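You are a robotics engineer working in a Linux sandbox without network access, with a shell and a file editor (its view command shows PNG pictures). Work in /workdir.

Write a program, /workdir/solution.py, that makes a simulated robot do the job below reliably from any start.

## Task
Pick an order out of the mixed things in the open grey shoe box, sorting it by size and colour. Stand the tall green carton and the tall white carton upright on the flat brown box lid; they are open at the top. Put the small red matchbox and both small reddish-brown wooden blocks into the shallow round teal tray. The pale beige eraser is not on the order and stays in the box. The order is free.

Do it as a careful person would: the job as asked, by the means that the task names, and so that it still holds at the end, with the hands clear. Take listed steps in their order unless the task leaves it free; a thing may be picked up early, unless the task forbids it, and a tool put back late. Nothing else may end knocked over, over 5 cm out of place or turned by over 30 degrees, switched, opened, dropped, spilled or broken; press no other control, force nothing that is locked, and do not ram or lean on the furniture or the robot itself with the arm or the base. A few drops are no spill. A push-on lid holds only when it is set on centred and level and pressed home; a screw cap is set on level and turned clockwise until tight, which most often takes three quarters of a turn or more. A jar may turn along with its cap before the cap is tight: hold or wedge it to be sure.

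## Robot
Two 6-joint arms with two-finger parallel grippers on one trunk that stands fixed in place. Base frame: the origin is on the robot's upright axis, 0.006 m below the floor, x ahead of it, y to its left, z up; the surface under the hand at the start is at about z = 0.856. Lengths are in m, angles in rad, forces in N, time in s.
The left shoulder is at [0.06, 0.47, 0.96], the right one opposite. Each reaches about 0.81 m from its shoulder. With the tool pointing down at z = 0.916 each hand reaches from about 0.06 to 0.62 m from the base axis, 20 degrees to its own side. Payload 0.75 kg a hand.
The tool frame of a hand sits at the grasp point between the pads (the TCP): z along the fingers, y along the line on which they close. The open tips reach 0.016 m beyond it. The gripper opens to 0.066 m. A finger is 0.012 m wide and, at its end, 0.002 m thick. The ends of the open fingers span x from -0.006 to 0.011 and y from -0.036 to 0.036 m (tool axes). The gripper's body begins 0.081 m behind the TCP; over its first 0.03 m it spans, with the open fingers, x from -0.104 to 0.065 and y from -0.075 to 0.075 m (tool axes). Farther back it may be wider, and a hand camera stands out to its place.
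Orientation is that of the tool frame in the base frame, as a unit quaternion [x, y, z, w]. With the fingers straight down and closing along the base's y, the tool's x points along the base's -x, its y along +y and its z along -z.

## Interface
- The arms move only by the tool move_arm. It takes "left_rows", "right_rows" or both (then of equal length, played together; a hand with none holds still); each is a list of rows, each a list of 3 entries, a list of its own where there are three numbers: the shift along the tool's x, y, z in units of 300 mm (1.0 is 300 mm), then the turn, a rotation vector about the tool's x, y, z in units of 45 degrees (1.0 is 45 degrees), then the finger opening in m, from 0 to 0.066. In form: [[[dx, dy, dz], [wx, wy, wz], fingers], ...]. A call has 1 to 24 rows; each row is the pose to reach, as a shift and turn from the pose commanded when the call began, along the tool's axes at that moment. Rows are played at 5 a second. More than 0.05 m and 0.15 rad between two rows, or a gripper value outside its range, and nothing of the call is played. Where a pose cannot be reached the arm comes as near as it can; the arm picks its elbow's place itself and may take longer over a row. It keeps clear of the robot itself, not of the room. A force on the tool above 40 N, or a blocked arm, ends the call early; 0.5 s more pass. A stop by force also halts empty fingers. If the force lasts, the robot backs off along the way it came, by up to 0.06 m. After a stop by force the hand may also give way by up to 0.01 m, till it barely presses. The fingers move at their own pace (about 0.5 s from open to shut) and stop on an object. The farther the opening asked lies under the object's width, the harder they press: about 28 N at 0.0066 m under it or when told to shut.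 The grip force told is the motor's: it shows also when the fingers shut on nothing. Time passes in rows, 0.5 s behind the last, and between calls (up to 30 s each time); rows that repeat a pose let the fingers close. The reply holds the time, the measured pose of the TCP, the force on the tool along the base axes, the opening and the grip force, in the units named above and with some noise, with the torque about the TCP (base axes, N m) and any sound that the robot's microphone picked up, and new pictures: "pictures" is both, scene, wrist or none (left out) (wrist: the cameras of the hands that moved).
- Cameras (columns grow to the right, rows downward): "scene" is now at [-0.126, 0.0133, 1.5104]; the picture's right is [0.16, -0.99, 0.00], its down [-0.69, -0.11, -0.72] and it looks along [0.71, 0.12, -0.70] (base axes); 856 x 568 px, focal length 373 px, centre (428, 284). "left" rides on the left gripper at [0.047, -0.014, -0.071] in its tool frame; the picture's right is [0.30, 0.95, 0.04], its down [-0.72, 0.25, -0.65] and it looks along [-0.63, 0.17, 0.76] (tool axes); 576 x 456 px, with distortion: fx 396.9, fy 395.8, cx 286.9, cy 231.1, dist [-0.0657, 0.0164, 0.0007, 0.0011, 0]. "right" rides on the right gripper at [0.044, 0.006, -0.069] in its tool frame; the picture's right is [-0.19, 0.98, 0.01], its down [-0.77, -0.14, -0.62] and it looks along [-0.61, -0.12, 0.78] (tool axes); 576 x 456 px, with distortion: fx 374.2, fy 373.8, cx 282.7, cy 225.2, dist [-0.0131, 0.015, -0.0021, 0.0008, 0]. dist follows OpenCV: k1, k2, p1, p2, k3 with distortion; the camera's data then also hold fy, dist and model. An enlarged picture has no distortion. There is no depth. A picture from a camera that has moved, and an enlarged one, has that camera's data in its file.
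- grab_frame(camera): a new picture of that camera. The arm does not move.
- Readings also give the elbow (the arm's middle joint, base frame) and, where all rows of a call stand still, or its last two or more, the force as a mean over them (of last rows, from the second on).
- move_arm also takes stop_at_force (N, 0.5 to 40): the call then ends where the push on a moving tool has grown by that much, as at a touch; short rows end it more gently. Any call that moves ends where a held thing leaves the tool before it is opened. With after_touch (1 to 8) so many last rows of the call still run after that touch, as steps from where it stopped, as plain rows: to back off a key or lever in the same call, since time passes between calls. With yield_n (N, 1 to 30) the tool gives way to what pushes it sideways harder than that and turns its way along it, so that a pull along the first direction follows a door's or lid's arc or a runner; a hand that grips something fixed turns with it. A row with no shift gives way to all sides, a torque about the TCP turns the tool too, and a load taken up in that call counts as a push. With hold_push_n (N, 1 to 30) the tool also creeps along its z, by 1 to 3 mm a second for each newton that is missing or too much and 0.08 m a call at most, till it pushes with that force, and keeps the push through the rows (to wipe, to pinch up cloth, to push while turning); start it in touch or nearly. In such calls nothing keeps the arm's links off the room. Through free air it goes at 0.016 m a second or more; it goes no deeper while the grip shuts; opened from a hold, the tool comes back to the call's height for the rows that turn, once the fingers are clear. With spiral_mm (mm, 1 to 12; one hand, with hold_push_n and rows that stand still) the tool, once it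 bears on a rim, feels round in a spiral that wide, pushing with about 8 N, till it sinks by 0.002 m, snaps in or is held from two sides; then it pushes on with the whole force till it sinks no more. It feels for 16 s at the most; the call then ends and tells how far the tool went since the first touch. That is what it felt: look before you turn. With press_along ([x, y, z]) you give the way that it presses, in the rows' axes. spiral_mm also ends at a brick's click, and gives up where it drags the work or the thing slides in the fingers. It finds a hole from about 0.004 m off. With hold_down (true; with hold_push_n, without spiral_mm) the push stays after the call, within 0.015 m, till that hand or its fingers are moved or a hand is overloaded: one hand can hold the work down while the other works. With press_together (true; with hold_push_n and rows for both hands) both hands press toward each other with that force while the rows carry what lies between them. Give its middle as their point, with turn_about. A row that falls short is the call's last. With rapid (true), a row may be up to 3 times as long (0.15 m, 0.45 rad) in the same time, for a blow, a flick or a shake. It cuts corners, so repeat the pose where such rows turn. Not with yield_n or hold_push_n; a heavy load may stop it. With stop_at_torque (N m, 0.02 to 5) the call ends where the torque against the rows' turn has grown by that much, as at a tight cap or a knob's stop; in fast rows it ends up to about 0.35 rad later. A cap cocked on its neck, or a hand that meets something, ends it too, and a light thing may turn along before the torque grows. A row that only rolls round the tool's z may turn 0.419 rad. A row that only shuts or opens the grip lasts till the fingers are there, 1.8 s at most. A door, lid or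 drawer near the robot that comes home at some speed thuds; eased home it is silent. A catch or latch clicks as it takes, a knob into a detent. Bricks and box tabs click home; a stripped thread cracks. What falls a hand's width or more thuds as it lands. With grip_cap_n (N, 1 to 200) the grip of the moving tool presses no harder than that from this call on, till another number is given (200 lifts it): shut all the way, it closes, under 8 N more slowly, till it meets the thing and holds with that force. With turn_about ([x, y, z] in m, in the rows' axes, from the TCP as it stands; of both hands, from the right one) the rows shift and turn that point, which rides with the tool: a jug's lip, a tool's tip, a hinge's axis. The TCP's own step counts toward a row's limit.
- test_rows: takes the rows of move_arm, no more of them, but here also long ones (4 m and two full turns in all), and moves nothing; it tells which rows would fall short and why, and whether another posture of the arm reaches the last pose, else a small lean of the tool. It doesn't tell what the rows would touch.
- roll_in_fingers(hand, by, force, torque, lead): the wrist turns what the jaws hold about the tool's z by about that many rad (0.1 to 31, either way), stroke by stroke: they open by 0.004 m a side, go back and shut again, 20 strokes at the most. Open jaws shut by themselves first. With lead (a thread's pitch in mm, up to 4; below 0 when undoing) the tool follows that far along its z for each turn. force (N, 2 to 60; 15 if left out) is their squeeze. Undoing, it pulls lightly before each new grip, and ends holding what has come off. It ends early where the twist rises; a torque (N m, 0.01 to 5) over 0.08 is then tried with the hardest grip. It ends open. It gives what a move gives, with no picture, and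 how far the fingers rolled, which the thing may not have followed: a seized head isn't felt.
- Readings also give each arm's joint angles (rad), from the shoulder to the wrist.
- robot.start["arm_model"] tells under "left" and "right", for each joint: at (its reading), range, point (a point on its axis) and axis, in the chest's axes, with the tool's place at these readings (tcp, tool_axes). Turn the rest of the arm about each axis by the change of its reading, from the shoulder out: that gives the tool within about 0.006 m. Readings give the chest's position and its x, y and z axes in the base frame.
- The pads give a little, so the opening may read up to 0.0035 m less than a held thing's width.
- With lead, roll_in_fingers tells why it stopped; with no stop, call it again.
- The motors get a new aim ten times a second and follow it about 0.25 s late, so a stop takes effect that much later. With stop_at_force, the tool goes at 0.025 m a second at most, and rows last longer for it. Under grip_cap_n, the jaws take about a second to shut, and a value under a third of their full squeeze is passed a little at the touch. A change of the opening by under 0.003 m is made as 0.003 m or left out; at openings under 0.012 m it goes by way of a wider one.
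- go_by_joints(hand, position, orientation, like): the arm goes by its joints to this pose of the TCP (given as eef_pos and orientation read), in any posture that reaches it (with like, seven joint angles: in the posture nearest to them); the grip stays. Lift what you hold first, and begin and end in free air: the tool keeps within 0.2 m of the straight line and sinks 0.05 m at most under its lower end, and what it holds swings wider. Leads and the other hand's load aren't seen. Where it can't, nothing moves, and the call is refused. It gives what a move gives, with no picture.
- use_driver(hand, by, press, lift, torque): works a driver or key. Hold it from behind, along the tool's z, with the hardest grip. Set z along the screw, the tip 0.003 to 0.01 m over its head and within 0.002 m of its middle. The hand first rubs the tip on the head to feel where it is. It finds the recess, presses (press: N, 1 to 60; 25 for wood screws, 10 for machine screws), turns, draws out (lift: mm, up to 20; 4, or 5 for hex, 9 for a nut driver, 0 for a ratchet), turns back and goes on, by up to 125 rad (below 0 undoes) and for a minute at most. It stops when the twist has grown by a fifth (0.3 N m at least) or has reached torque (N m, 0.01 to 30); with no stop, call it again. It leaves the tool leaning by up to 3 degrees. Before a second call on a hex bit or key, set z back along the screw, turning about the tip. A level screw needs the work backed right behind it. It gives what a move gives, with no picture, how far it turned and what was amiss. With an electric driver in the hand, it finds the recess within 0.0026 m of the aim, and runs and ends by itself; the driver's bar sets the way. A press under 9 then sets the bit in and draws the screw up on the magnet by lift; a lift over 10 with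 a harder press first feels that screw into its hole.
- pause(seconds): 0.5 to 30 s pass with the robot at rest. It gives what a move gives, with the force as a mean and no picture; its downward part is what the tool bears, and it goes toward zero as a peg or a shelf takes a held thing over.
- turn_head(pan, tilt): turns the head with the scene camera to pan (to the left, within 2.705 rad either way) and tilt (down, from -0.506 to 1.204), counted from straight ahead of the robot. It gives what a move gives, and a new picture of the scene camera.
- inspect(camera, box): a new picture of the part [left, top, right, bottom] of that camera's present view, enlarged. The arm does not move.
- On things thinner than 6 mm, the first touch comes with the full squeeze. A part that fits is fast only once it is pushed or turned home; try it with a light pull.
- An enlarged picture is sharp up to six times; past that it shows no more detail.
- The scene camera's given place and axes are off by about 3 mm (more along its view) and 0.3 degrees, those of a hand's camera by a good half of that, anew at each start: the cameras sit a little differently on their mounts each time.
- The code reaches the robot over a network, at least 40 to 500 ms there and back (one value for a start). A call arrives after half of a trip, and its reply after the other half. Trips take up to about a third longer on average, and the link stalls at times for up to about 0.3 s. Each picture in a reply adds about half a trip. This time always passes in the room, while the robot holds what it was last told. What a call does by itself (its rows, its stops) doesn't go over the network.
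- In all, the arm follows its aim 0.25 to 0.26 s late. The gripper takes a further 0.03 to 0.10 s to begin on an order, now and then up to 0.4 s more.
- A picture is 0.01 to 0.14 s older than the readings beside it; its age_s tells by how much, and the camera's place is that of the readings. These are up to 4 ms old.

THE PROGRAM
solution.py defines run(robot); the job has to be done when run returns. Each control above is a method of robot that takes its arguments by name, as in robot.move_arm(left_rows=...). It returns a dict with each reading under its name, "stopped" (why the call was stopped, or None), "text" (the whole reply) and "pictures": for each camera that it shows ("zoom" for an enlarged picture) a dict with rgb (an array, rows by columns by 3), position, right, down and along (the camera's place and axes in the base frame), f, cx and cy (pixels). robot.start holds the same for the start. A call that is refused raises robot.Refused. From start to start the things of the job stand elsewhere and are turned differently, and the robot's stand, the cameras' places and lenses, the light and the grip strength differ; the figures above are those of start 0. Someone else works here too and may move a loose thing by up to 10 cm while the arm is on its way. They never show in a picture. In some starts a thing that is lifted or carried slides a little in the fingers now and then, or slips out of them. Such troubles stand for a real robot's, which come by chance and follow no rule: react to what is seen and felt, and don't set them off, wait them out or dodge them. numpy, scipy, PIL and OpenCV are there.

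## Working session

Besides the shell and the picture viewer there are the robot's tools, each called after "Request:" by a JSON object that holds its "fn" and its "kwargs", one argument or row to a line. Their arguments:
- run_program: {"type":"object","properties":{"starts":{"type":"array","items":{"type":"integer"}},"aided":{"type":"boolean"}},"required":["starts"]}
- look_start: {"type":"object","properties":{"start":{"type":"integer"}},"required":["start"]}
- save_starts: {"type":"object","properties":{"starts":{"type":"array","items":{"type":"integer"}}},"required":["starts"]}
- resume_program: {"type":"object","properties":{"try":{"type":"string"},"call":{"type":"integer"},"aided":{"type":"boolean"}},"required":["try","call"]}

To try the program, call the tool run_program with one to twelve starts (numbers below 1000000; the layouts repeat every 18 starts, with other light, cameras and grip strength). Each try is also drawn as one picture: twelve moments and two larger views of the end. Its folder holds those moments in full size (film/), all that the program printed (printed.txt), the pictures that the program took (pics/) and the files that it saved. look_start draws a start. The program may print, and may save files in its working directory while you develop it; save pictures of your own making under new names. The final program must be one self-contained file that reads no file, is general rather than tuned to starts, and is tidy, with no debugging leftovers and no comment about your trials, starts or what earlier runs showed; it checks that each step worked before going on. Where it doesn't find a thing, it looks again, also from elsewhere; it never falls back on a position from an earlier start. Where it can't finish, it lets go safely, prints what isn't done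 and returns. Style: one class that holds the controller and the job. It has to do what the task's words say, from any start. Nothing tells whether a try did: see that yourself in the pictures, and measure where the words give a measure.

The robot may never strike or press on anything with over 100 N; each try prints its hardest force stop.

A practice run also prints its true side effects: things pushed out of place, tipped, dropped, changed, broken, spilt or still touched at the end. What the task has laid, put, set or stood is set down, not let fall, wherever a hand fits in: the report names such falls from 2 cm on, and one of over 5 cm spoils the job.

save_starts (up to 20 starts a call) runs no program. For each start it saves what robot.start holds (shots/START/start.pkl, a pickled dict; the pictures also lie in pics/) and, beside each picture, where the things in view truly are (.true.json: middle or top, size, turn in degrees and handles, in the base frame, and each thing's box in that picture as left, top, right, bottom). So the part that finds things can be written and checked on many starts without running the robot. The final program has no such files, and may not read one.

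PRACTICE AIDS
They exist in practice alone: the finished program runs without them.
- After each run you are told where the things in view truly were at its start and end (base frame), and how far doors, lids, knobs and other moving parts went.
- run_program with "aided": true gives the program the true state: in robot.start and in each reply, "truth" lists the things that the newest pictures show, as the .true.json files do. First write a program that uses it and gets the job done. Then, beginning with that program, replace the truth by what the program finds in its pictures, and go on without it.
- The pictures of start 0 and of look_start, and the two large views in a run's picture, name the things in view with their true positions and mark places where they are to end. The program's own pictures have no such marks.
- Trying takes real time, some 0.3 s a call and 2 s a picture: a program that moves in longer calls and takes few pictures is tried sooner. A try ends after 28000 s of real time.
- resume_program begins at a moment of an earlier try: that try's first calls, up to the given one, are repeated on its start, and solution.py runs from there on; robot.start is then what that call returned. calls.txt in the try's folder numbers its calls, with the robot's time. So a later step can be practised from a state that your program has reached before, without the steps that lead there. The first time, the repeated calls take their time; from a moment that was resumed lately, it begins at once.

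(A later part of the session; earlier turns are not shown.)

```bash
cd /workdir && ls && wc -l src/*.py dev/tail.py && cat src/f_job.py
```

```text
dev
pics
runs
shots
solution.py
src
start0
view
   86 src/a_geom.py
  152 src/b_things.py
  161 src/c_vision.py
  181 src/d_find.py
  298 src/e_plan.py
  444 src/f_job.py
   54 dev/tail.py
 1376 total
# ---------------------------------------------------------------- the controller and the job

# How far each joint hangs below its command, and how far friction holds it back.
SAG = np.array([0, 0.012, 0.004, 0, 0.002, 0])
FRICTION = np.array([0.002, 0.012, 0.006, 0.002, 0.004, 0.002])
# The doubt in each joint's zero, and in the place of an arm against the scene camera.
ARM_DOUBT = np.array([0.018, 0.018, 0.018, 0.04, 0.04, 0.045, 0.004, 0.004, 0.004])
PARKING_HEIGHT = 1.18
CARTON_GRIP, SMALL_GRIP = 24, 12
SEEN, WELL_SEEN = 0.6, 0.72


def paced(hand, joints, pace):
    """A path of joint angles as batches of rows, each of which starts and ends gently."""
    positions, axes = forward(hand, joints)
    steps = np.max([norm(np.diff(positions, axis=0)), 0.2 * abs(np.diff(joints, axis=0)).max(1),
                    0.3 * norm(spin_vector(axes[1:] @ np.swapaxes(axes[:-1], 1, 2)))], axis=0)
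    marks = np.r_[0, np.cumsum(steps / pace + 1e-6)]
    count = int(np.ceil(marks[-1] / 19))
    rows = np.arange(int(np.ceil(marks[-1] / count)) + 3)
    speeds = np.minimum(np.minimum(rows, rows[::-1]) + 0.6, 3)
    return [np.array([np.interp(marks[-1] / count * (batch + np.cumsum(speeds) / speeds.sum()), marks, angles)
                      for angles in joints.T]).T for batch in range(count)]


def displacement(thing, other):
    """How far a thing lies from another pose of itself, a turn counted at its ends."""
    skew = 0 if thing.name == "tray" else abs(np.sin(yaw_of(thing) - yaw_of(other)))
    return norm(thing.position - other.position) + skew * thing.size[0] / 2


class OrderPicker:
    """Drives the two arms and does the job. A step that fails raises RuntimeError and is tried anew."""

    def __init__(self, robot):
        self.robot, self.readings = robot, dict(robot.start)
        self.things, self.small, self.scene = {}, [], None
        self.arms = {hand: self.new_arm(hand) for hand in SIDE}

    def new_arm(self, hand):
        joints = self.joints(hand)
        position, axes = self.reported_pose(hand)
        camera = make_view(self.readings["pictures"][hand])
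        camera.eye, camera.axes = (camera.eye - position) @ axes, axes.T @ camera.axes
        mask_fingers(camera, OPEN)
        return Record(hand=hand, camera=camera, aim=joints, command=forward(hand, joints - SAG), opening=OPEN,
                      sag=SAG, drag=np.zeros(6), errors=np.zeros(9), covariance=np.diag(ARM_DOUBT ** 2), sightings=0)

    # ------------------------------------------------------------ readings

    def call(self, control, **arguments):
        reply = getattr(self.robot, control)(**arguments)
        self.readings.update(reply)
        return reply

    def joints(self, hand):
        return np.delete(self.readings[f"{hand}_joint angles"], 2)

    def reported_pose(self, hand):
        orientation = Rotation.from_quat(self.readings[f"{hand}_orientation"])
        return np.array(self.readings[f"{hand}_eef_pos"]), orientation.as_matrix()

    def pose(self, hand):
        """The pose of the tool, corrected by what the cameras have shown."""
        errors = self.arms[hand].errors
        position, axes = forward(hand, self.joints(hand) + errors[:6])
        return position + errors[6:], axes

    def holds(self, grasp):
        return abs(self.readings[f"{grasp.hand}_grip_width"] + 0.004 - grasp.width) < 0.011

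    def others(self, thing=None):
        return [other for other in [*self.things.values(), *self.small] if other is not thing]

    # ------------------------------------------------------------ moving

    def play(self, hand, positions, axes, **options):
        """Sends poses of the tool, as the motors count them, in one call."""
        arm = self.arms[hand]
        origin, frame = arm.command
        shifts, turns = (positions - origin) @ frame / 0.3, spin_vector(frame.T @ axes) / (np.pi / 4)
        rows = [[shift, twist, float(arm.opening)] for shift, twist in zip(shifts.tolist(), turns.tolist())]
        reply = self.call("move_arm", **{f"{hand}_rows": rows}, **options)
        arm.command = positions[-1], axes[-1]
        if reply["stopped"] or "out of reach" in reply["text"]:
            arm.command, arm.aim = self.reported_pose(hand), self.joints(hand)
            raise RuntimeError(f"the {hand} arm stopped: {reply['stopped'] or 'out of reach'}")
        return reply

    def stay(self, hand, **options):
        position, axes = self.arms[hand].command
        return self.play(hand, np.array([position] * 2), np.array([axes] * 2), **options)

    def set_fingers(self, hand, opening, **options):
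        self.arms[hand].opening = opening
        self.stay(hand, **options)

    def follow(self, hand, positions, axes, pace=0.033, free=True):
        """Takes the tool through true poses and gives the offset that is left at the end.

        The commands allow for sag and friction; a move that ends in free air updates the sag.
        """
        arm = self.arms[hand]
        path = np.atleast_2d(inverse(hand, positions - arm.errors[6:], axes)) - arm.errors[:6]
        for batch in paced(hand, np.r_[[arm.aim], path], pace):
            commands = []
            for aim in batch:
                arm.drag = np.clip(arm.drag + np.clip((aim - arm.aim) / 0.004, -0.7, 0.7), -1, 1)
                arm.aim = aim
                commands.append(aim - arm.sag + FRICTION * arm.drag)
            self.play(hand, *forward(hand, np.array(commands)))
        if free:
            arm.sag = np.clip(arm.sag + 0.8 * (self.joints(hand) - arm.aim), -0.08, 0.08)
        return self.pose(hand)[0] - np.atleast_2d(positions)[-1]

    def travel(self, hand, position, axes):
        """Takes an empty hand to a pose, over whatever is in the way."""
        cuboids = obstacles(self.others())
        for other in set(SIDE) - {hand}:
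            tcp, frame = self.pose(other)
            cuboids.append((tcp - 0.11 * frame[:, 2], frame, np.array([0.1, 0.08, 0.13])))
        self.follow(hand, *route(hand, self.pose(hand), (position, axes), self.arms[hand].opening, cuboids))

    def park(self, hand):
        """Takes a hand to its own side, out of the scene camera's way."""
        position = np.array([0.33, SHOULDER[hand][1], PARKING_HEIGHT])
        if norm(self.pose(hand)[0] - position) > 0.03:
            self.travel(hand, position, turn("YZ", -0.5, -1.5 * SIDE[hand]) @ DOWN)

    def wake(self, hand):
        """Parks a hand before anything is known, and gives it a pose from which its rows are counted."""
        self.follow(hand, *rise(hand, *self.pose(hand), PARKING_HEIGHT))
        self.park(hand)
        position, axes = self.arms[hand].command
        self.call("go_by_joints", hand=hand, position=position.tolist(), like=self.readings[f"{hand}_joint angles"],
                  orientation=Rotation.from_matrix(axes).as_quat().tolist())
        self.arms[hand].sag = SAG

    # ------------------------------------------------------------ looking

    def scene_view(self, points, border):
        """An enlarged scene picture around the points, with the arms masked."""
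        pixels = project(self.scene, (points[:, None] + grid((-border, border), (-border, border), [0])).reshape(-1, 3))
        box = np.clip([pixels.min(0), pixels.max(0)], 0, self.scene.usable.shape[::-1]).astype(int)
        view = make_view(self.call("inspect", camera="scene", box=box.ravel().tolist())["pictures"]["zoom"])
        for hand, arm in self.arms.items():
            position, axes = self.pose(hand)
            links = np.array([SHOULDER[hand], self.readings[f"{hand}_elbow"], position - 0.12 * axes[:, 2]])
            links = np.insert(links, 2, position - WRIST_TO_TCP * axes[:, 2], axis=0)
            parts = [(links[at:at + 2, None] + grid(*[(-0.026, 0.026)] * 3)).reshape(-1, 3) for at in range(3)]
            for part in parts + [carry(cloud, position, axes) for cloud in hand_points(hand, arm.opening)]:
                view.usable[silhouette(view, part)] = 0
        return view

    def hand_view(self, hand):
        """A picture from a hand, set right by the landmarks, which also tell the arm's errors."""
        arm = self.arms[hand]
        view = make_view(self.stay(hand, pictures="wrist")["pictures"][hand])
        view.eye, view.axes = arm.camera.eye, arm.camera.axes
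        mask_fingers(view, self.readings[f"{hand}_grip_width"])
        position, axes = self.pose(hand)
        view.eye, view.axes = position + axes @ view.eye, axes @ view.axes
        slopes = error_slopes(hand, self.joints(hand) + arm.errors[:6])
        covariance = arm.covariance + np.diag([0] * 6 + [0.002 ** 2] * 3) + np.diag(ARM_DOUBT / 12) ** 2
        if not arm.sightings:
            covariance = np.linalg.inv(np.linalg.inv(covariance) + slopes[:3].T @ slopes[:3] / 0.007 ** 2)
        wobble = 0.008 * np.r_[np.cross(np.eye(3), position - points_of(self.things["box"], UP / 2)).T, np.eye(3)]
        expected = slopes @ covariance @ slopes.T + wobble @ wobble.T
        aligned, step, rest, score = align(view, position, expected, [self.things[name] for name in HOLDERS],
                                           [thing for thing in self.others() if thing.name in CARTONS])
        if score < 0.5:
            return view
        gain = covariance @ slopes.T @ np.linalg.inv(expected)
        arm.errors, arm.covariance = arm.errors + gain @ step, covariance - gain @ (expected - rest) @ gain.T
        arm.sightings += 1
        return aligned

    def look_down(self, hand, points, distance, earlier):
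        """Looks at some points with a hand's camera, from another side than the earlier times."""
        pose = outlook(self.arms[hand], points, distance, obstacles(self.others()), earlier)
        earlier.append(pose)
        self.travel(hand, *pose)
        self.arms[hand].opening = OPEN
        return self.hand_view(hand)

    def carton_places(self, carton):
        """Where a carton can stand: in the box or on the lid."""
        for holder, level in ((self.things["box"], FLOOR), (self.things["lid"], USUAL_SIZE["lid"][2])):
            places = places_around(holder.position + level * UP, (0.2, 0.2), carton)
            yield places[margin(holder, places) > 0.015]

    def survey(self):
        """Finds the box, the lid, the tray and the cartons with the scene camera."""
        for pan, tilt in ((-0.05, 0.85), (0.2, 0.75), (-0.3, 0.75)):
            self.scene = make_view(self.call("turn_head", pan=pan, tilt=tilt)["pictures"]["scene"])
            box = new_thing("box", [0.42, 0, 0.85])
            box = find(self.scene, box, places_around(box.position, (0.22, 0.5), box), [], doubt=(0.012, 0, 0))
            close = self.scene_view(corners(box) + 0.04 * UP, 0.07)
            self.things = {"box": refine([close], box, [], (0.005, 0, 0))}
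            for name in ("lid", "tray"):
                thing = new_thing(name, self.things["box"].position)
                thing = find(self.scene, thing, places_around(thing.position, (0.22, 0.7), thing), self.others())
                self.things[name] = refine([self.scene_view(corners(thing), 0.08)], thing, self.others())
            for name in CARTONS:
                carton = new_thing(name, box.position)
                self.things[name] = find(close, carton, next(self.carton_places(carton)), self.others(),
                                         doubt=(0.001, 0.045, 0.045))
            missing = [name for name, thing in self.things.items() if thing.match < SEEN]
            if not missing:
                return
        self.things = {}
        raise RuntimeError("not found: " + ", ".join(missing))

    def calibrate(self, hand):
        """Shows the box to a hand's camera from two sides, and gives those views."""
        arm, earlier, views = self.arms[hand], [], []
        rim = points_of(self.things["box"], grid(*[np.linspace(-0.55, 0.55, 5)] * 2, [1]))
        while len(views) < 2:
            if len(earlier) == 4:
                raise RuntimeError(f"the {hand} hand's camera does not make out the box")
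            sightings = arm.sightings
            view = self.look_down(hand, rim, 0.31, earlier)
            if arm.sightings > sightings:
                views.append(view)
        return views

    def measure_cartons(self):
        """Fits the cartons to the scene camera's view and a hand's views together, which tells their heights."""
        hand = self.nearest_hand(self.things["lid"])
        views = [self.scene_view(corners(self.things["box"]) + 0.04 * UP, 0.07)] + self.calibrate(hand)
        for name in CARTONS:
            self.things[name] = refine(views, self.things[name], self.others(self.things[name]), (0.001, 0.02, 0.06))

    def look_around(self, names=HOLDERS + CARTONS):
        """Checks with the scene camera where the large things are; tells whether any has moved."""
        view = self.scene_view(np.concatenate([corners(thing) for thing in self.things.values()]), 0.1)
        moved = False
        for name in names:
            thing = self.things[name]
            others = [other for other in self.things.values() if other is not thing]
            thing.match = match_of(view, thing, others)
            if thing.match > WELL_SEEN:
                continue
            if name in CARTONS:
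                found = best_of(find(view, thing, places, others) for places in self.carton_places(thing))
            else:
                found = find(view, thing, places_around(thing.position, (0.14, 0.14), thing), others)
            if found.match > max(SEEN, thing.match + 0.05):
                moved |= displacement(found, thing) > 0.01
                self.things[name] = found
        return moved

    def look_into_tray(self):
        tray = self.things["tray"]
        places = places_around(tray.position + FLOOR * UP, (0.11, 0.11), new_thing("block", UP))
        return find_small(self.scene_view(corners(tray), 0.06), places[margin(tray, places) > 0.01],
                          list(self.things.values()))

    def look_into_box(self, hand, expected):
        """The small things in the box, from as many sides as it takes to see those expected."""
        box, earlier, found = self.things["box"], [], []
        places = places_around(box.position + FLOOR * UP, (0.2, 0.2), new_thing("block", UP))
        places = places[margin(box, places) > 0.008]
        unseen = places[::29] + 0.02 * UP
        for _ in range(3):
            view = self.look_down(hand, unseen, 0.29, earlier)
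            large = list(self.things.values())
            found += find_small(view, places, large + found)
            if not any(thing.name == "eraser" for thing in found):
                found += find_small(view, places, large + found, ("eraser",), 1)
            if sum(thing.name in SMALL for thing in found) >= expected:
                break
            missed = ~shows(view, unseen) | hidden(view.eye, unseen, solids(*large))
            unseen = unseen[missed] if missed.sum() > 5 else unseen
        return found

    def look_again(self, hand, thing):
        """A thing as the hovering hand sees it."""
        view, others = self.hand_view(hand), self.others(thing)
        places = places_around(thing.position, (0.06, 0.06), thing)
        if thing.name in CARTONS:
            return best_of([refine([view], thing, others), find(view, thing, places, others)])
        places = places[margin(self.things["box"], places) > 0.008]
        return min(find_small(view, places, list(self.things.values())), default=changed(thing, match=0.0),
                   key=lambda seen: displacement(seen, thing))

    # ------------------------------------------------------------ handling

    def nearest_hand(self, thing):
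        return min(SIDE, key=lambda hand: norm(SHOULDER[hand] - thing.position))

    def plan_delivery(self, thing, grasps, others):
        box, lid, tray = (self.things[name] for name in HOLDERS)
        if thing.name in CARTONS:
            return plan_onto_lid(thing, grasps, box, lid, others)
        return plan_into_tray(thing, grasps, box, tray, others)

    def plan_carton(self, carton):
        """The next move for a carton: onto the lid, or within the box if the lid is hard to reach."""
        others, box, lid = self.others(carton), self.things["box"], self.things["lid"]
        grasps = [grasp for arm in self.arms.values() for grasp in best_grasps(arm, carton, obstacles(others))]
        plan = self.plan_delivery(carton, grasps, others)
        if plan.cost < 3:
            return plan
        relay = plan_relay(carton, grasps, box, lid, others, self.arms[self.nearest_hand(lid)])
        return cheapest([plan, changed(relay, cost=relay.cost + 2)])

    def take(self, plan):
        """Closes a hand on the thing of a plan, after a last look at it from close by."""
        thing, grasp, hand = plan.thing, plan.grasp, plan.grasp.hand
        positions, axes = way_in(thing, grasp)
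        self.arms[hand].opening = grasp.opening
        self.travel(hand, positions[0], axes[0])
        seen = self.look_again(hand, thing)
        if seen.match < 0.55 or displacement(seen, thing) > 0.012:
            raise RuntimeError(f"the {thing.name} is not where it was")
        thing.position = seen.position
        thing.axes = turn("Z", yaw_of(thing) + np.arctan(np.tan(yaw_of(seen) - yaw_of(thing))))
        positions, axes = way_in(thing, grasp)
        self.follow(hand, positions[:2], axes[:2], 0.012)
        self.follow(hand, positions[2], axes[2], 0.012, free=thing.name in SMALL)
        try:
            for part in (slice(3, 5), slice(5, 7)):
                lag = self.follow(hand, positions[part], axes[part], 0.008, free=False)
                if norm(lag) > 0.009:
                    raise RuntimeError(f"the fingers do not get down around the {thing.name}")
            self.set_fingers(hand, 0, grip_cap_n=CARTON_GRIP if thing.name in CARTONS else SMALL_GRIP)
            if not self.holds(grasp):
                raise RuntimeError(f"the fingers have missed the {thing.name}")
        except RuntimeError:
            self.let_go(thing, grasp)
            raise

    def let_go(self, thing, grasp):
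        """Opens the fingers where they are, and draws them out the way they came in."""
        hand, arm = grasp.hand, self.arms[grasp.hand]
        arm.aim, arm.sag, arm.drag = self.joints(hand), SAG, np.zeros(6)
        self.follow(hand, *self.pose(hand), free=False)
        self.set_fingers(hand, grasp.opening)
        positions, axes = way_in(thing, grasp)
        self.follow(hand, positions[::-1] + self.pose(hand)[0] - positions[-1], axes[::-1], 0.015)

    def carry_along(self, plan, part, pace):
        positions, axes = carrying_path(plan.thing, plan.grasp, plan.place, plan.twist, plan.height)
        hand = plan.grasp.hand
        lag = self.follow(hand, positions[part], axes[part], pace)
        if norm(lag) > 0.008:
            lag = self.follow(hand, positions[part][-1], axes[part][-1], pace)
        if not self.holds(plan.grasp):
            raise RuntimeError(f"the {plan.thing.name} has slipped out of the fingers")
        if norm(lag) > 0.015:
            raise RuntimeError(f"the {plan.thing.name} has caught on something")

    def set_down(self, thing, grasp):
        """Lowers a held thing in small steps until the hand stops following."""
        position, axes = grasp_pose(thing, grasp)
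        for height in np.arange(0.012, -0.035, -0.006):
            lag = self.follow(grasp.hand, position + height * UP, axes, 0.006, free=False)
            if lag[2] > (0.008 if thing.name in CARTONS else 0.005):
                return

    def carry_out(self, plan):
        """Takes a thing and sets it down as planned, or elsewhere if its place has changed meanwhile."""
        thing, grasp = plan.thing, plan.grasp
        pace = 0.018 if thing.name in CARTONS else 0.025
        self.take(plan)
        self.carry_along(plan, slice(0, 2), 0.008)
        self.carry_along(plan, slice(2, 6), pace)
        self.carry_along(plan, WAY_ACROSS, pace)
        above = changed(placed(plan), position=np.r_[plan.place[:2], plan.height])
        vars(thing).update(vars(above))
        if self.look_around([name for name in self.things if name != thing.name]) and plan.holder.name != "box":
            plan = self.plan_delivery(thing, [grasp], self.others(thing))
            self.carry_along(plan, WAY_ACROSS, pace)
        else:
            plan = changed(plan, twist=0.0)
        self.carry_along(plan, slice(13, 18), pace)
        vars(thing).update(vars(placed(plan)))
        self.set_down(thing, grasp)
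        self.let_go(thing, grasp)

    # ------------------------------------------------------------ the job

    def waiting_cartons(self):
        lid = self.things["lid"]
        return [carton for carton in map(self.things.get, CARTONS)
                if carton.match < SEEN or margin(lid, corners(carton)).min() < 0]

    def next_carton(self):
        """Makes one move with a carton; False if both stand on the lid."""
        waiting = self.waiting_cartons()
        if not waiting:
            return False
        plan = cheapest(self.plan_carton(carton) for carton in waiting if carton.match >= SEEN)
        if plan.cost > TOO_COSTLY:
            raise RuntimeError("no way found to take the " + " or the ".join(carton.name for carton in waiting))
        if not self.arms[plan.grasp.hand].sightings:
            self.clear_hands()
            self.calibrate(plan.grasp.hand)
        self.carry_out(plan)
        return True

    def next_small(self):
        """Lays one small thing into the tray; False if all three are there."""
        hand = self.nearest_hand(self.things["tray"])
        done = self.look_into_tray()
        self.small = done
        if len(done) == 3:
            return False
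        if not self.arms[hand].sightings:
            self.calibrate(hand)
        waiting = self.look_into_box(hand, 3 - len(done))
        self.small = done + waiting
        plan = cheapest(self.plan_delivery(thing, best_grasps(self.arms[hand], thing, obstacles(self.others(thing))),
                                           self.others(thing)) for thing in waiting if thing.name in SMALL)
        if plan.cost > TOO_COSTLY:
            raise RuntimeError("no small thing found that can be taken")
        self.carry_out(plan)
        return True

    def clear_hands(self):
        for hand in SIDE:
            self.park(hand)

    def work(self):
        for hand in SIDE:
            self.wake(hand)
        self.survey()
        self.measure_cartons()
        for step in (self.next_carton, self.next_small):
            for _ in range(6):
                try:
                    if not step():
                        break
                except RuntimeError as trouble:
                    print("Setback:", trouble)
                    if any(arm.opening == 0 for arm in self.arms.values()):
                        return
                self.clear_hands()
                self.look_around()


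def run(robot):
    OrderPicker(robot).work()
```

```bash
cd /workdir && cat src/e_plan.py && cat dev/tail.py && cat dev/build.sh
```

```text
# ---------------------------------------------------------------- planning

PINCH = np.array([0.003, 0.0, 0.01])
EASY_REACH = 0.562
HEADROOM = 0.032
TOO_COSTLY = 10.0
TWISTS = np.radians(np.arange(-135, 136, 15))


def frame_points(low, high, spacing):
    """Points along the edges of a cuboid and over its face at the high z."""
    points = grid(*[np.linspace(a, b, int(np.ceil((b - a) / spacing)) + 1) for a, b in zip(low, high)])
    outermost = np.isclose(points, low) | np.isclose(points, high)
    return points[(outermost.sum(1) > 1) | np.isclose(points[:, 2], high[2])]


def finger_points(opening):
    """Points on the tapering part of the finger on the tool's +y side."""
    back, across, outer = grid(np.linspace(0, 1, 9), (-1, 0, 1), (0, 1)).T
    return np.c_[0.003 * (1 - back) + across * (0.006 + 0.027 * back),
                 opening / 2 + 0.002 * back + outer * (0.003 + 0.024 * back), 0.016 - 0.063 * back]


def mask_fingers(camera, opening):
    """Takes the fingers out of the usable part of a view that is given in the tool's frame."""
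    for side in (1, -1):
        camera.usable[silhouette(camera, finger_points(opening) * [1, side, 1], 8)] = 0


def hand_points(hand, opening):
    """Points on the fingers with their slides, and on the gripper's body, in the tool's frame."""
    finger = np.r_[finger_points(opening), frame_points([-0.024, opening / 2 + 0.004, -0.073],
                                                        [0.024, opening / 2 + 0.029, -0.055], 0.016)]
    rail = frame_points([-0.028, -0.075, -0.098], [0.025, 0.075, -0.073], 0.015)
    camera = frame_points([0.043, -0.012, -0.09], [0.067, 0.012, -0.068], 0.0125) + [0, 0.015 * SIDE[hand], 0]
    bracket = frame_points([-0.104, -0.022, -0.137], [-0.03, 0.022, -0.096], 0.015)
    wrist = frame_points([-0.04, -0.04, -0.22], [0.04, 0.04, -0.135], 0.03)
    return np.r_[finger, finger * [1, -1, 1]], np.r_[rail, camera, bracket, wrist]


def clutter_behind(holder):
    """A cuboid that stands for whatever is on the table behind the box, the lid or the tray."""
    extent = np.ptp(corners(holder), axis=0) / 2
    return holder.position + [extent[0] + 0.17, 0, 0.075], np.eye(3), np.array([0.15, extent[1], 0.075])


def shortfall(value, limit, ample):
    """A cost that is nil for an ample value, 2 at the limit and grows steeply beyond it."""
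    lack = np.maximum((ample - value) / (ample - limit), 0)
    return 2 * lack ** 2 + 30 * np.maximum(lack - 1, 0)


def strain(hand, positions, axes):
    """Cost of tool poses that bring the arm near full stretch, or a joint near its end."""
    _, shoulder, elbow, roll, pitch, twist = np.moveaxis(inverse(hand, positions, axes), -1, 0)
    return (shortfall(elbow, 0.72, 0.95) + shortfall(elbow, 2.9, 2.6) + shortfall(shoulder, 1.15, 1.0)
            + shortfall(abs(roll), 2.2, 1.6) + shortfall(pitch, 2.1, 1.95) + shortfall(pitch, 0.2, 0.45)
            + shortfall(abs(twist), 2.9, 2.75))


def eased(hand, positions, axes, pivots, most):
    """Tool poses leant about the pivots toward the shoulder, as far as reach asks and `most` allows."""
    out, lever = pivots - SHOULDER[hand], positions - WRIST_TO_TCP * axes[..., 2] - pivots
    hinge = unit(np.cross(out, UP))
    along, across = (out * lever).sum(-1), (out * np.cross(lever, hinge)).sum(-1)
    wanted = (EASY_REACH ** 2 - norm(out) ** 2 - norm(lever) ** 2) / 2 / np.hypot(along, across)
    lean = np.clip(np.arccos(np.clip(wanted, -1, 1)) - np.arctan2(across, along) % (2 * np.pi), 0, most)
    turns = spin(hinge * lean[..., None])
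    return pivots + (turns @ (positions - pivots)[..., None])[..., 0], turns @ axes


def rise(hand, position, axes, height):
    """Poses of the tool on its way straight up to a height."""
    steps = np.linspace(0, max(height - position[2], 0), 7)
    positions = position + steps[:, None] * UP
    return eased(hand, positions, axes, positions, np.clip(8 * (steps - 0.01), 0, 1.2))


def swing(hand, start, end):
    """Poses of the tool while the joints turn evenly from one pose to another."""
    return forward(hand, np.linspace(inverse(hand, *start), inverse(hand, *end), 18))


def route(hand, start, end, opening, cuboids):
    """Poses that take an empty hand up, across and down, no higher than the obstacles call for."""
    cloud, routes = np.concatenate(hand_points(hand, opening)), []
    for height in np.arange(min(start[0][2], end[0][2]), max(start[0][2], end[0][2], 1.2) + 0.03, 0.03):
        up, down = rise(hand, *start, height), rise(hand, *end, height)
        across = swing(hand, (up[0][-1], up[1][-1]), (down[0][-1], down[1][-1]))
        poses = [np.concatenate([first, second, third[::-1]]) for first, second, third in zip(up, across, down)]
        room = gaps(carry(cloud, *poses), cuboids).min(-1)
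        away = [norm(carry(cloud[::20], *poses) - carry(cloud[::20], *pose)).max(-1) for pose in (start, end)]
        wanted = np.minimum(0.03, np.minimum(room[0] + 0.1 * away[0], room[-1] + 0.1 * away[1]))
        routes.append((shortfall((room - wanted).min(), -0.015, 0) + strain(hand, *poses).max() + height, poses))
    return min(routes, key=lambda entry: entry[0])[1]


def share_seen(camera, positions, axes, points):
    """Share of the points that a hand's camera has in its picture, for each of these tool poses."""
    return shows(camera, (points - positions[:, None]) @ axes).mean(-1)


def outlook(arm, points, distance, cuboids, earlier):
    """A tool pose from which an arm's camera looks down on the points, unlike the earlier poses."""
    hand, camera = arm.hand, arm.camera
    forth, aside, roll = grid((-0.2, 0, 0.2, 0.4), (-0.4, -0.2, 0, 0.2, 0.4), np.arange(24) * np.pi / 12).T
    looking = turn("YXZ", -forth, aside, roll) @ DOWN
    axes = looking @ camera.axes.T
    positions = points.mean(0) - distance * looking[..., 2] - axes @ camera.eye
    costs = (strain(hand, positions, axes) + 6 * (1 - share_seen(camera, positions, axes, points))
             + 3 * (forth ** 2 + aside ** 2) + 0.15 * abs(inverse(hand, positions, axes) - arm.aim).max(-1))
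    for position, orientation in earlier:
        apart = norm(positions - position) + 0.06 * norm(spin_vector(axes @ orientation.T))
        costs += shortfall(apart, 0.04, 0.18)
    best = np.argsort(costs)[:60]
    room = gaps(carry(np.concatenate(hand_points(hand, OPEN)), positions[best], axes[best]), cuboids).min(-1)
    best = best[np.argmin(costs[best] + shortfall(room, 0.025, 0.05))]
    return positions[best], axes[best]


def carton_grasps(carton):
    """Grasps across a carton, over its middle, with the hand's camera looking down."""
    way, tilt, depth, aside = grid((0, np.pi), np.radians(np.arange(-6, 80, 6)),
                                   (0.031, 0.037, 0.044, 0.052), (-1, 0, 1)).T
    axes = turn("XZY", -0.05 * aside, way, tilt) @ DOWN
    play = (OPEN - carton.size[1]) / 2
    offsets = np.c_[0 * aside, 0.5 * play * aside, carton.size[2] - depth] - axes @ PINCH
    costs = 0.4 * tilt ** 2 + shortfall(depth, 0.022, 0.052) + 0.8 * abs(aside)
    return [Record(offset=offsets, axes=axes, cost=costs, opening=OPEN, width=carton.size[1])]


def small_grasps(thing):
    """Grasps across a small thing and along it, with the finger tips down on the ground."""
    way, skew, tilt, roll = np.radians(grid((0, 180), range(-20, 21, 10), range(-48, 49, 8), range(-20, 21, 5))).T
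    families = []
    for (quarter, width), spare in itertools.product(enumerate(thing.size[1::-1]), (0.013, 0.022)):
        opening = min(width + spare, OPEN)
        axes = turn("ZXY", quarter * np.pi / 2 + way + skew, roll, tilt) @ DOWN
        offsets = -axes @ PINCH * [1, 1, 0]
        offsets[:, 2] = abs(axes[:, 2]) @ [0.006, opening / 2, 0.016] - 0.003 * axes[:, 2, 0]
        play = opening * np.cos(skew) * np.cos(roll) - 0.012 * abs(np.sin(skew)) - width
        bite = thing.size[2] - (opening + width) / 2 * abs(np.sin(roll))
        costs = (6 * skew ** 2 + 0.8 * tilt ** 2 + 5 * roll ** 2
                 + shortfall(play, 0.005, 0.02) + shortfall(bite, 0.004, 0.012))
        families.append(Record(offset=offsets, axes=axes, cost=costs, opening=opening, width=width))
    return families


def grasp_pose(thing, grasp):
    return thing.position + (thing.axes @ grasp.offset[..., None])[..., 0], thing.axes @ grasp.axes


def way_in(thing, grasp):
    """Seven tool poses, from where the hand hovers over a thing down to the grasp."""
    position, axes = grasp_pose(thing, grasp)
    positions = carry(np.linspace(1, 0, 7)[:, None] * grasp.back, position, thing.axes)
    above = positions[..., 2] - thing.position[..., None, 2] - thing.size[2]
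    return eased(grasp.hand, positions, axes[..., None, :, :], positions, np.clip(5 * (above - 0.005), 0, 0.3))


def best_grasps(arm, thing, cuboids, count=14):
    """The grasps of a thing that leave an arm most reach and room, each with its way in."""
    hand, camera, grasps = arm.hand, arm.camera, []
    for family in carton_grasps(thing) if thing.name in CARTONS else small_grasps(thing):
        fingers, body = hand_points(hand, family.opening)

        def crowding(positions, axes):
            room = np.minimum(gaps(carry(fingers, positions, axes), cuboids).min(-1),
                              gaps(carry(body, positions, axes), cuboids + solids(thing)).min(-1) - 0.002)
            return shortfall(room, 0.001, 0.012)

        positions, axes = grasp_pose(thing, family)
        costs = family.cost + strain(hand, positions, axes)
        likely = np.flatnonzero(costs < 4)
        for index in likely[np.argsort(costs[likely] + crowding(positions[likely], axes[likely]))[:count]]:
            offset, axes = family.offset[index], family.axes[index]
            ways = []
            for slant in (0, 0.5, 1):
                back = unit((1 - slant) * (UP - axes[2, 1] * axes[:, 1]) - slant * axes[:, 2])
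                back *= min((thing.size[2] + 0.052 - offset[2]) / back[2], 0.16)
                grasp = changed(family, hand=hand, offset=offset, axes=axes, back=back)
                poses = way_in(thing, grasp)
                seen = share_seen(camera, *poses, points_of(thing, grid((-0.5, 0, 0.5), (-0.5, 0, 0.5), [1])))
                grasp.cost = (family.cost[index] + strain(hand, *poses).max() + crowding(*poses).max()
                              + shortfall(seen[0], 0.3, 1))
                ways.append(grasp)
            grasps.append(cheapest(ways))
    return sorted(grasps, key=lambda grasp: grasp.cost)[:count]


def cheapest(choices):
    return min(choices, key=lambda choice: choice.cost, default=Record(cost=np.inf))


# A carrying path has six poses on the way up, seven on the way across and six on the way down.
WAY_UP, WAY_ACROSS, WAY_DOWN = slice(0, 6), slice(5, 14), slice(13, 19)
PROGRESS = np.r_[np.zeros(5), np.linspace(0, 1, 9), np.ones(5)]
LIFTED = np.r_[np.linspace(0, 1, 6), np.ones(7), np.linspace(1, 0, 6)]


def carrying_path(thing, grasp, place, twist, height):
    """Tool poses that carry a thing at a height to a place, or to each of many, and turn it by `twist`."""
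    feet = thing.position + PROGRESS[:, None] * (place - thing.position)[..., None, :]
    feet[..., 2] += LIFTED * (height - feet[..., 2])
    axes = turn("Z", yaw_of(thing) + PROGRESS * np.asarray(twist)[..., None])
    most = np.clip((LIFTED * (height - place[..., 2:]) - 0.025) / 0.08, 0, 1) * (0.26 if thing.name in CARTONS else 0.8)
    positions, axes = eased(grasp.hand, feet + axes @ grasp.offset, axes @ grasp.axes, feet, most)
    dip = abs((axes @ grasp.axes.T)[..., 2, :2]) @ thing.size[:2] / 2
    return positions + dip[..., None] * UP, axes


def plan_move(thing, grasps, holder, spots, spot_costs, height, cuboids, twists=TWISTS):
    """The cheapest way to carry a thing, with one of the grasps, to one of the spots on a holder."""
    index, twists = np.repeat(range(len(spots)), len(twists)), np.tile(twists, len(spots))
    places, basic = carry(spots[index], holder.position, holder.axes), spot_costs[index] + 0.08 * twists ** 2
    skin = frame_points(-thing.size / 2, thing.size / 2, thing.size.max() / 8) * [1, 1, -1] + thing.size[2] / 2 * UP
    standing = turn("Z", yaw_of(thing) + twists)
    basic += shortfall(gaps(carry(skin[skin[:, 2] > 0.005], places, standing), cuboids).min(-1), 0.008, 0.025)
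    shortlist = []
    for grasp in grasps:
        hand = grasp.hand
        positions, axes = carrying_path(thing, grasp, places, twists, height)
        leaving = way_in(changed(thing, position=places, axes=standing), grasp)
        jump = abs(np.diff(inverse(hand, positions, axes), axis=1)).max((1, 2))
        costs = (grasp.cost + basic + np.maximum(strain(hand, positions, axes).max(1), strain(hand, *leaving).max(1))
                 + shortfall(jump, 1.0, 0.5))
        shortlist += [Record(thing=thing, grasp=grasp, holder=holder, place=places[at], twist=twists[at],
                             height=height, cost=costs[at]) for at in np.argsort(costs)[:40]]
    plans = []
    for plan in sorted(shortlist, key=lambda plan: plan.cost)[:200]:
        if plan.cost > min(cheapest(plans).cost - 0.1, TOO_COSTLY):
            break
        positions, axes = carrying_path(thing, plan.grasp, plan.place, plan.twist, height)
        cloud = np.concatenate(hand_points(plan.grasp.hand, plan.grasp.opening))
        leaving = way_in(placed(plan), plan.grasp)
        room = gaps(np.r_[carry(cloud, positions[1:], axes[1:]), carry(cloud, *leaving)], cuboids).min()
        held = gaps(carry((skin - plan.grasp.offset) @ plan.grasp.axes, positions, axes), cuboids).min(-1)
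        plan.cost += (shortfall(room, 0.001, 0.012) + shortfall(held[WAY_ACROSS][1:].min(), 0.006, 0.025)
                      + shortfall(held[WAY_UP].min() - min(held[0], 0.012), -0.011, 0))
        plans.append(plan)
    return cheapest(plans)


def placed(plan):
    """The thing of a plan as it will stand afterwards."""
    return changed(plan.thing, position=plan.place, axes=turn("Z", yaw_of(plan.thing) + plan.twist))


def obstacles(things):
    """Cuboids that a hand and its load keep clear of; a finger may brush a small thing."""
    cuboids = []
    for thing in things:
        if thing.name in HOLDERS:
            cuboids.append(clutter_behind(thing))
        if thing.name == "box" or thing.name in CARTONS:
            cuboids += solids(thing)
        elif thing.name not in HOLDERS:
            cuboids += solids(changed(thing, size=thing.size - [0.004, 0.004, 0]))
    return cuboids


def plan_onto_lid(carton, grasps, box, lid, others):
    """The best way to stand a carton on the lid; the first one goes to the half far from the box."""
    half = np.sign(within(lid, box.position)[1])
    for other in others:
        if other.name in CARTONS and margin(lid, other.position) > 0:
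            half = np.sign(within(lid, other.position)[1])
    spots = grid((-0.025, 0, 0.025), np.linspace(-0.085, 0.085, 7), [lid.size[2]])
    costs = (norm(spots[:, :2] - [0, -0.07 * half]) / 0.08) ** 2
    return plan_move(carton, grasps, lid, spots, costs, top_of(box) + HEADROOM, obstacles(others))


def plan_relay(carton, grasps, box, lid, others, taker):
    """The best way to shift a carton within the box to where another arm can take it to the lid."""
    cuboids, plans = obstacles(others), []
    spots = grid((-0.025, 0, 0.025), np.linspace(-0.1, 0.1, 11), [FLOOR])
    distances = norm(spots - within(box, SHOULDER[taker.hand]))
    for twist in TWISTS:
        plan = plan_move(carton, grasps, box, spots, 15 * (distances - distances.min()),
                         carton.position[2] + HEADROOM, cuboids, [twist])
        if plan.cost < TOO_COSTLY:
            plans.append(plan)
    weighed = []
    for plan in sorted(plans, key=lambda plan: plan.cost):
        if plan.cost < cheapest(weighed).cost - 0.5:
            plan.cost += plan_onto_lid(placed(plan), best_grasps(taker, placed(plan), cuboids), box, lid, others).cost
            weighed.append(plan)
    return cheapest(weighed)


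def plan_into_tray(thing, grasps, box, tray, others):
    """The best way to lay a small thing into the tray, at best on one of three spots around its middle."""
    radius, angle = grid((0.025, 0.042), np.arange(12) * np.pi / 6).T
    spots = np.c_[radius * np.cos(angle), radius * np.sin(angle), np.full(len(angle), FLOOR)] @ tray.axes
    costs = 60 * (0.042 - radius) + 0.6 * (1 - np.cos(3 * angle)) + 0.2 * (1 - np.cos(angle))
    return plan_move(thing, grasps, tray, spots, costs, top_of(box) + HEADROOM, obstacles(others))




# ================= DEV TAIL
import time as _t, pickle as _pk, traceback as _tb
np.set_printoptions(precision=1,suppress=True,linewidth=220)
_S=Record(n=0,me=None,k=0,log=[])
def _p(*a): print(f'[{_S.n:3d} {_S.me.readings["time_s"]:5.1f}]',*a,flush=True)
def _mm(x): return np.rint(np.asarray(x)*1000).astype(int)
def _d(t): return f'{t.name}{_mm(t.position)} y{np.degrees(yaw_of(t)):.0f} s{_mm(t.size)} m{t.match:.2f}'
def _pd(p):
    if p.cost>99: return 'none'
    g=p.grasp
    return f'{p.cost:.1f} {g.hand} {p.thing.name} g{g.cost:.1f} w{g.width*1000:.0f}/{g.opening*1000:.0f} {np.rint(Rotation.from_matrix(g.axes@DOWN).as_euler("ZXY",degrees=True)).astype(int)} off{_mm(g.offset)} back{_mm(g.back)} -> {p.holder.name}{_mm(p.place)} tw{np.degrees(p.twist):.0f}'
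def _save(v,ts,tag):
    im=v.rgb[...,::-1].copy(); im[v.usable==0]=im[v.usable==0]//2+np.uint8([60,0,0])
    for t in ts:
        for a in project(v,points_of(t,strokes_of(v,t,[o for o in ts if o is not t],150 if t.size.max()>.1 else 40)))[::2]:
            if abs(a).max()<3000: cv2.circle(im,(int(a[0]*16),int(a[1]*16)),16,(255,0,255),-1,cv2.LINE_AA,4)
    cv2.imwrite(f'v{_S.n:03d}_{tag}.jpg',im)
def _wrap(name,after):
    if not hasattr(OrderPicker,name): return
    f=getattr(OrderPicker,name)
    def g(self,*a,**k):
        _S.me=self; r=f(self,*a,**k); after(self,r,*a,**k); return r
    setattr(OrderPicker,name,g)
def _call(s,r,c,**k):
    _S.n+=1
    ex=[l for l in r['text'].split('\n') if not l.startswith(('left_','right_','time_s','chest','head')) and 'joints allow' not in l]
    if c in('move_arm','pause') and (ex or r['stopped']): _p('TEXT',r['stopped'],ex)
_wrap('call',_call)
def _follow(s,r,h,P,A,pace=.033,free=True):
    if pace<.03 or norm(r)>.008: _p(' ',h[0],_mm(s.pose(h)[0]),'lag',_mm(r),'F',np.rint(s.readings[h+'_contact_force']).astype(int),'w',_mm(s.readings[h+'_grip_width']),'sag',_mm(s.arms[h].sag) if free else '')
_wrap('follow',_follow)
_wrap('set_fingers',lambda s,r,h,o,**k:_p('  fingers',h,o,s.readings[h+'_grip_width'],s.readings[h+'_finger_force']))
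def _keep(s,r,*a,**k): _S.view=r
_wrap('scene_view',_keep); _wrap('hand_view',_keep)
_al=align
def align(*a):
    r=_al(*a); _p('  align',_mm(r[1]),f'{r[3]:.2f}'); return r
_wrap('survey',lambda s,r:[_p('survey',_d(t)) for t in s.things.values()])
_wrap('measure_cartons',lambda s,r:[_p('measured',_d(s.things[n])) for n in CARTONS])
_wrap('calibrate',lambda s,r,h:(_p('calibrated',h,_mm(s.arms[h].errors)),[_save(v,s.others(),f'cal{i}') for i,v in enumerate(r)]))
_wrap('look_around',lambda s,r,*a:(_p('around',r,*[_d(t) if r else f'{t.match:.2f}' for t in s.things.values()]),_save(_S.view,list(s.things.values()),'around')))
_wrap('look_into_tray',lambda s,r,*a:(_p('tray:',*map(_d,r)),_save(_S.view,list(s.things.values())+r,'tray')))
_wrap('look_into_box',lambda s,r,*a:(_p('box:',*map(_d,r)),_save(_S.view,list(s.things.values())+r,'box')))
_wrap('look_again',lambda s,r,h,t:(_p('again',_d(r),'shift',_mm(r.position-t.position)),_save(_S.view,s.others(t)+[r],'again')))
_co=OrderPicker.carry_out
def _co2(s,p): _p('PLAN',_pd(p)); return _co(s,p)
OrderPicker.carry_out=_co2
def run(robot):
    t0=_t.time()
    try: OrderPicker(robot).work()
    except Exception: print(_tb.format_exc())
    _p('END real',round(_t.time()-t0),'cpu',round(_t.process_time()))
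cd /workdir; cat src/*.py > solution.py; [ "$1" = final ] || cat dev/tail.py >> solution.py; python3 -c "import ast;ast.parse(open('solution.py').read())"; wc -l solution.py
```

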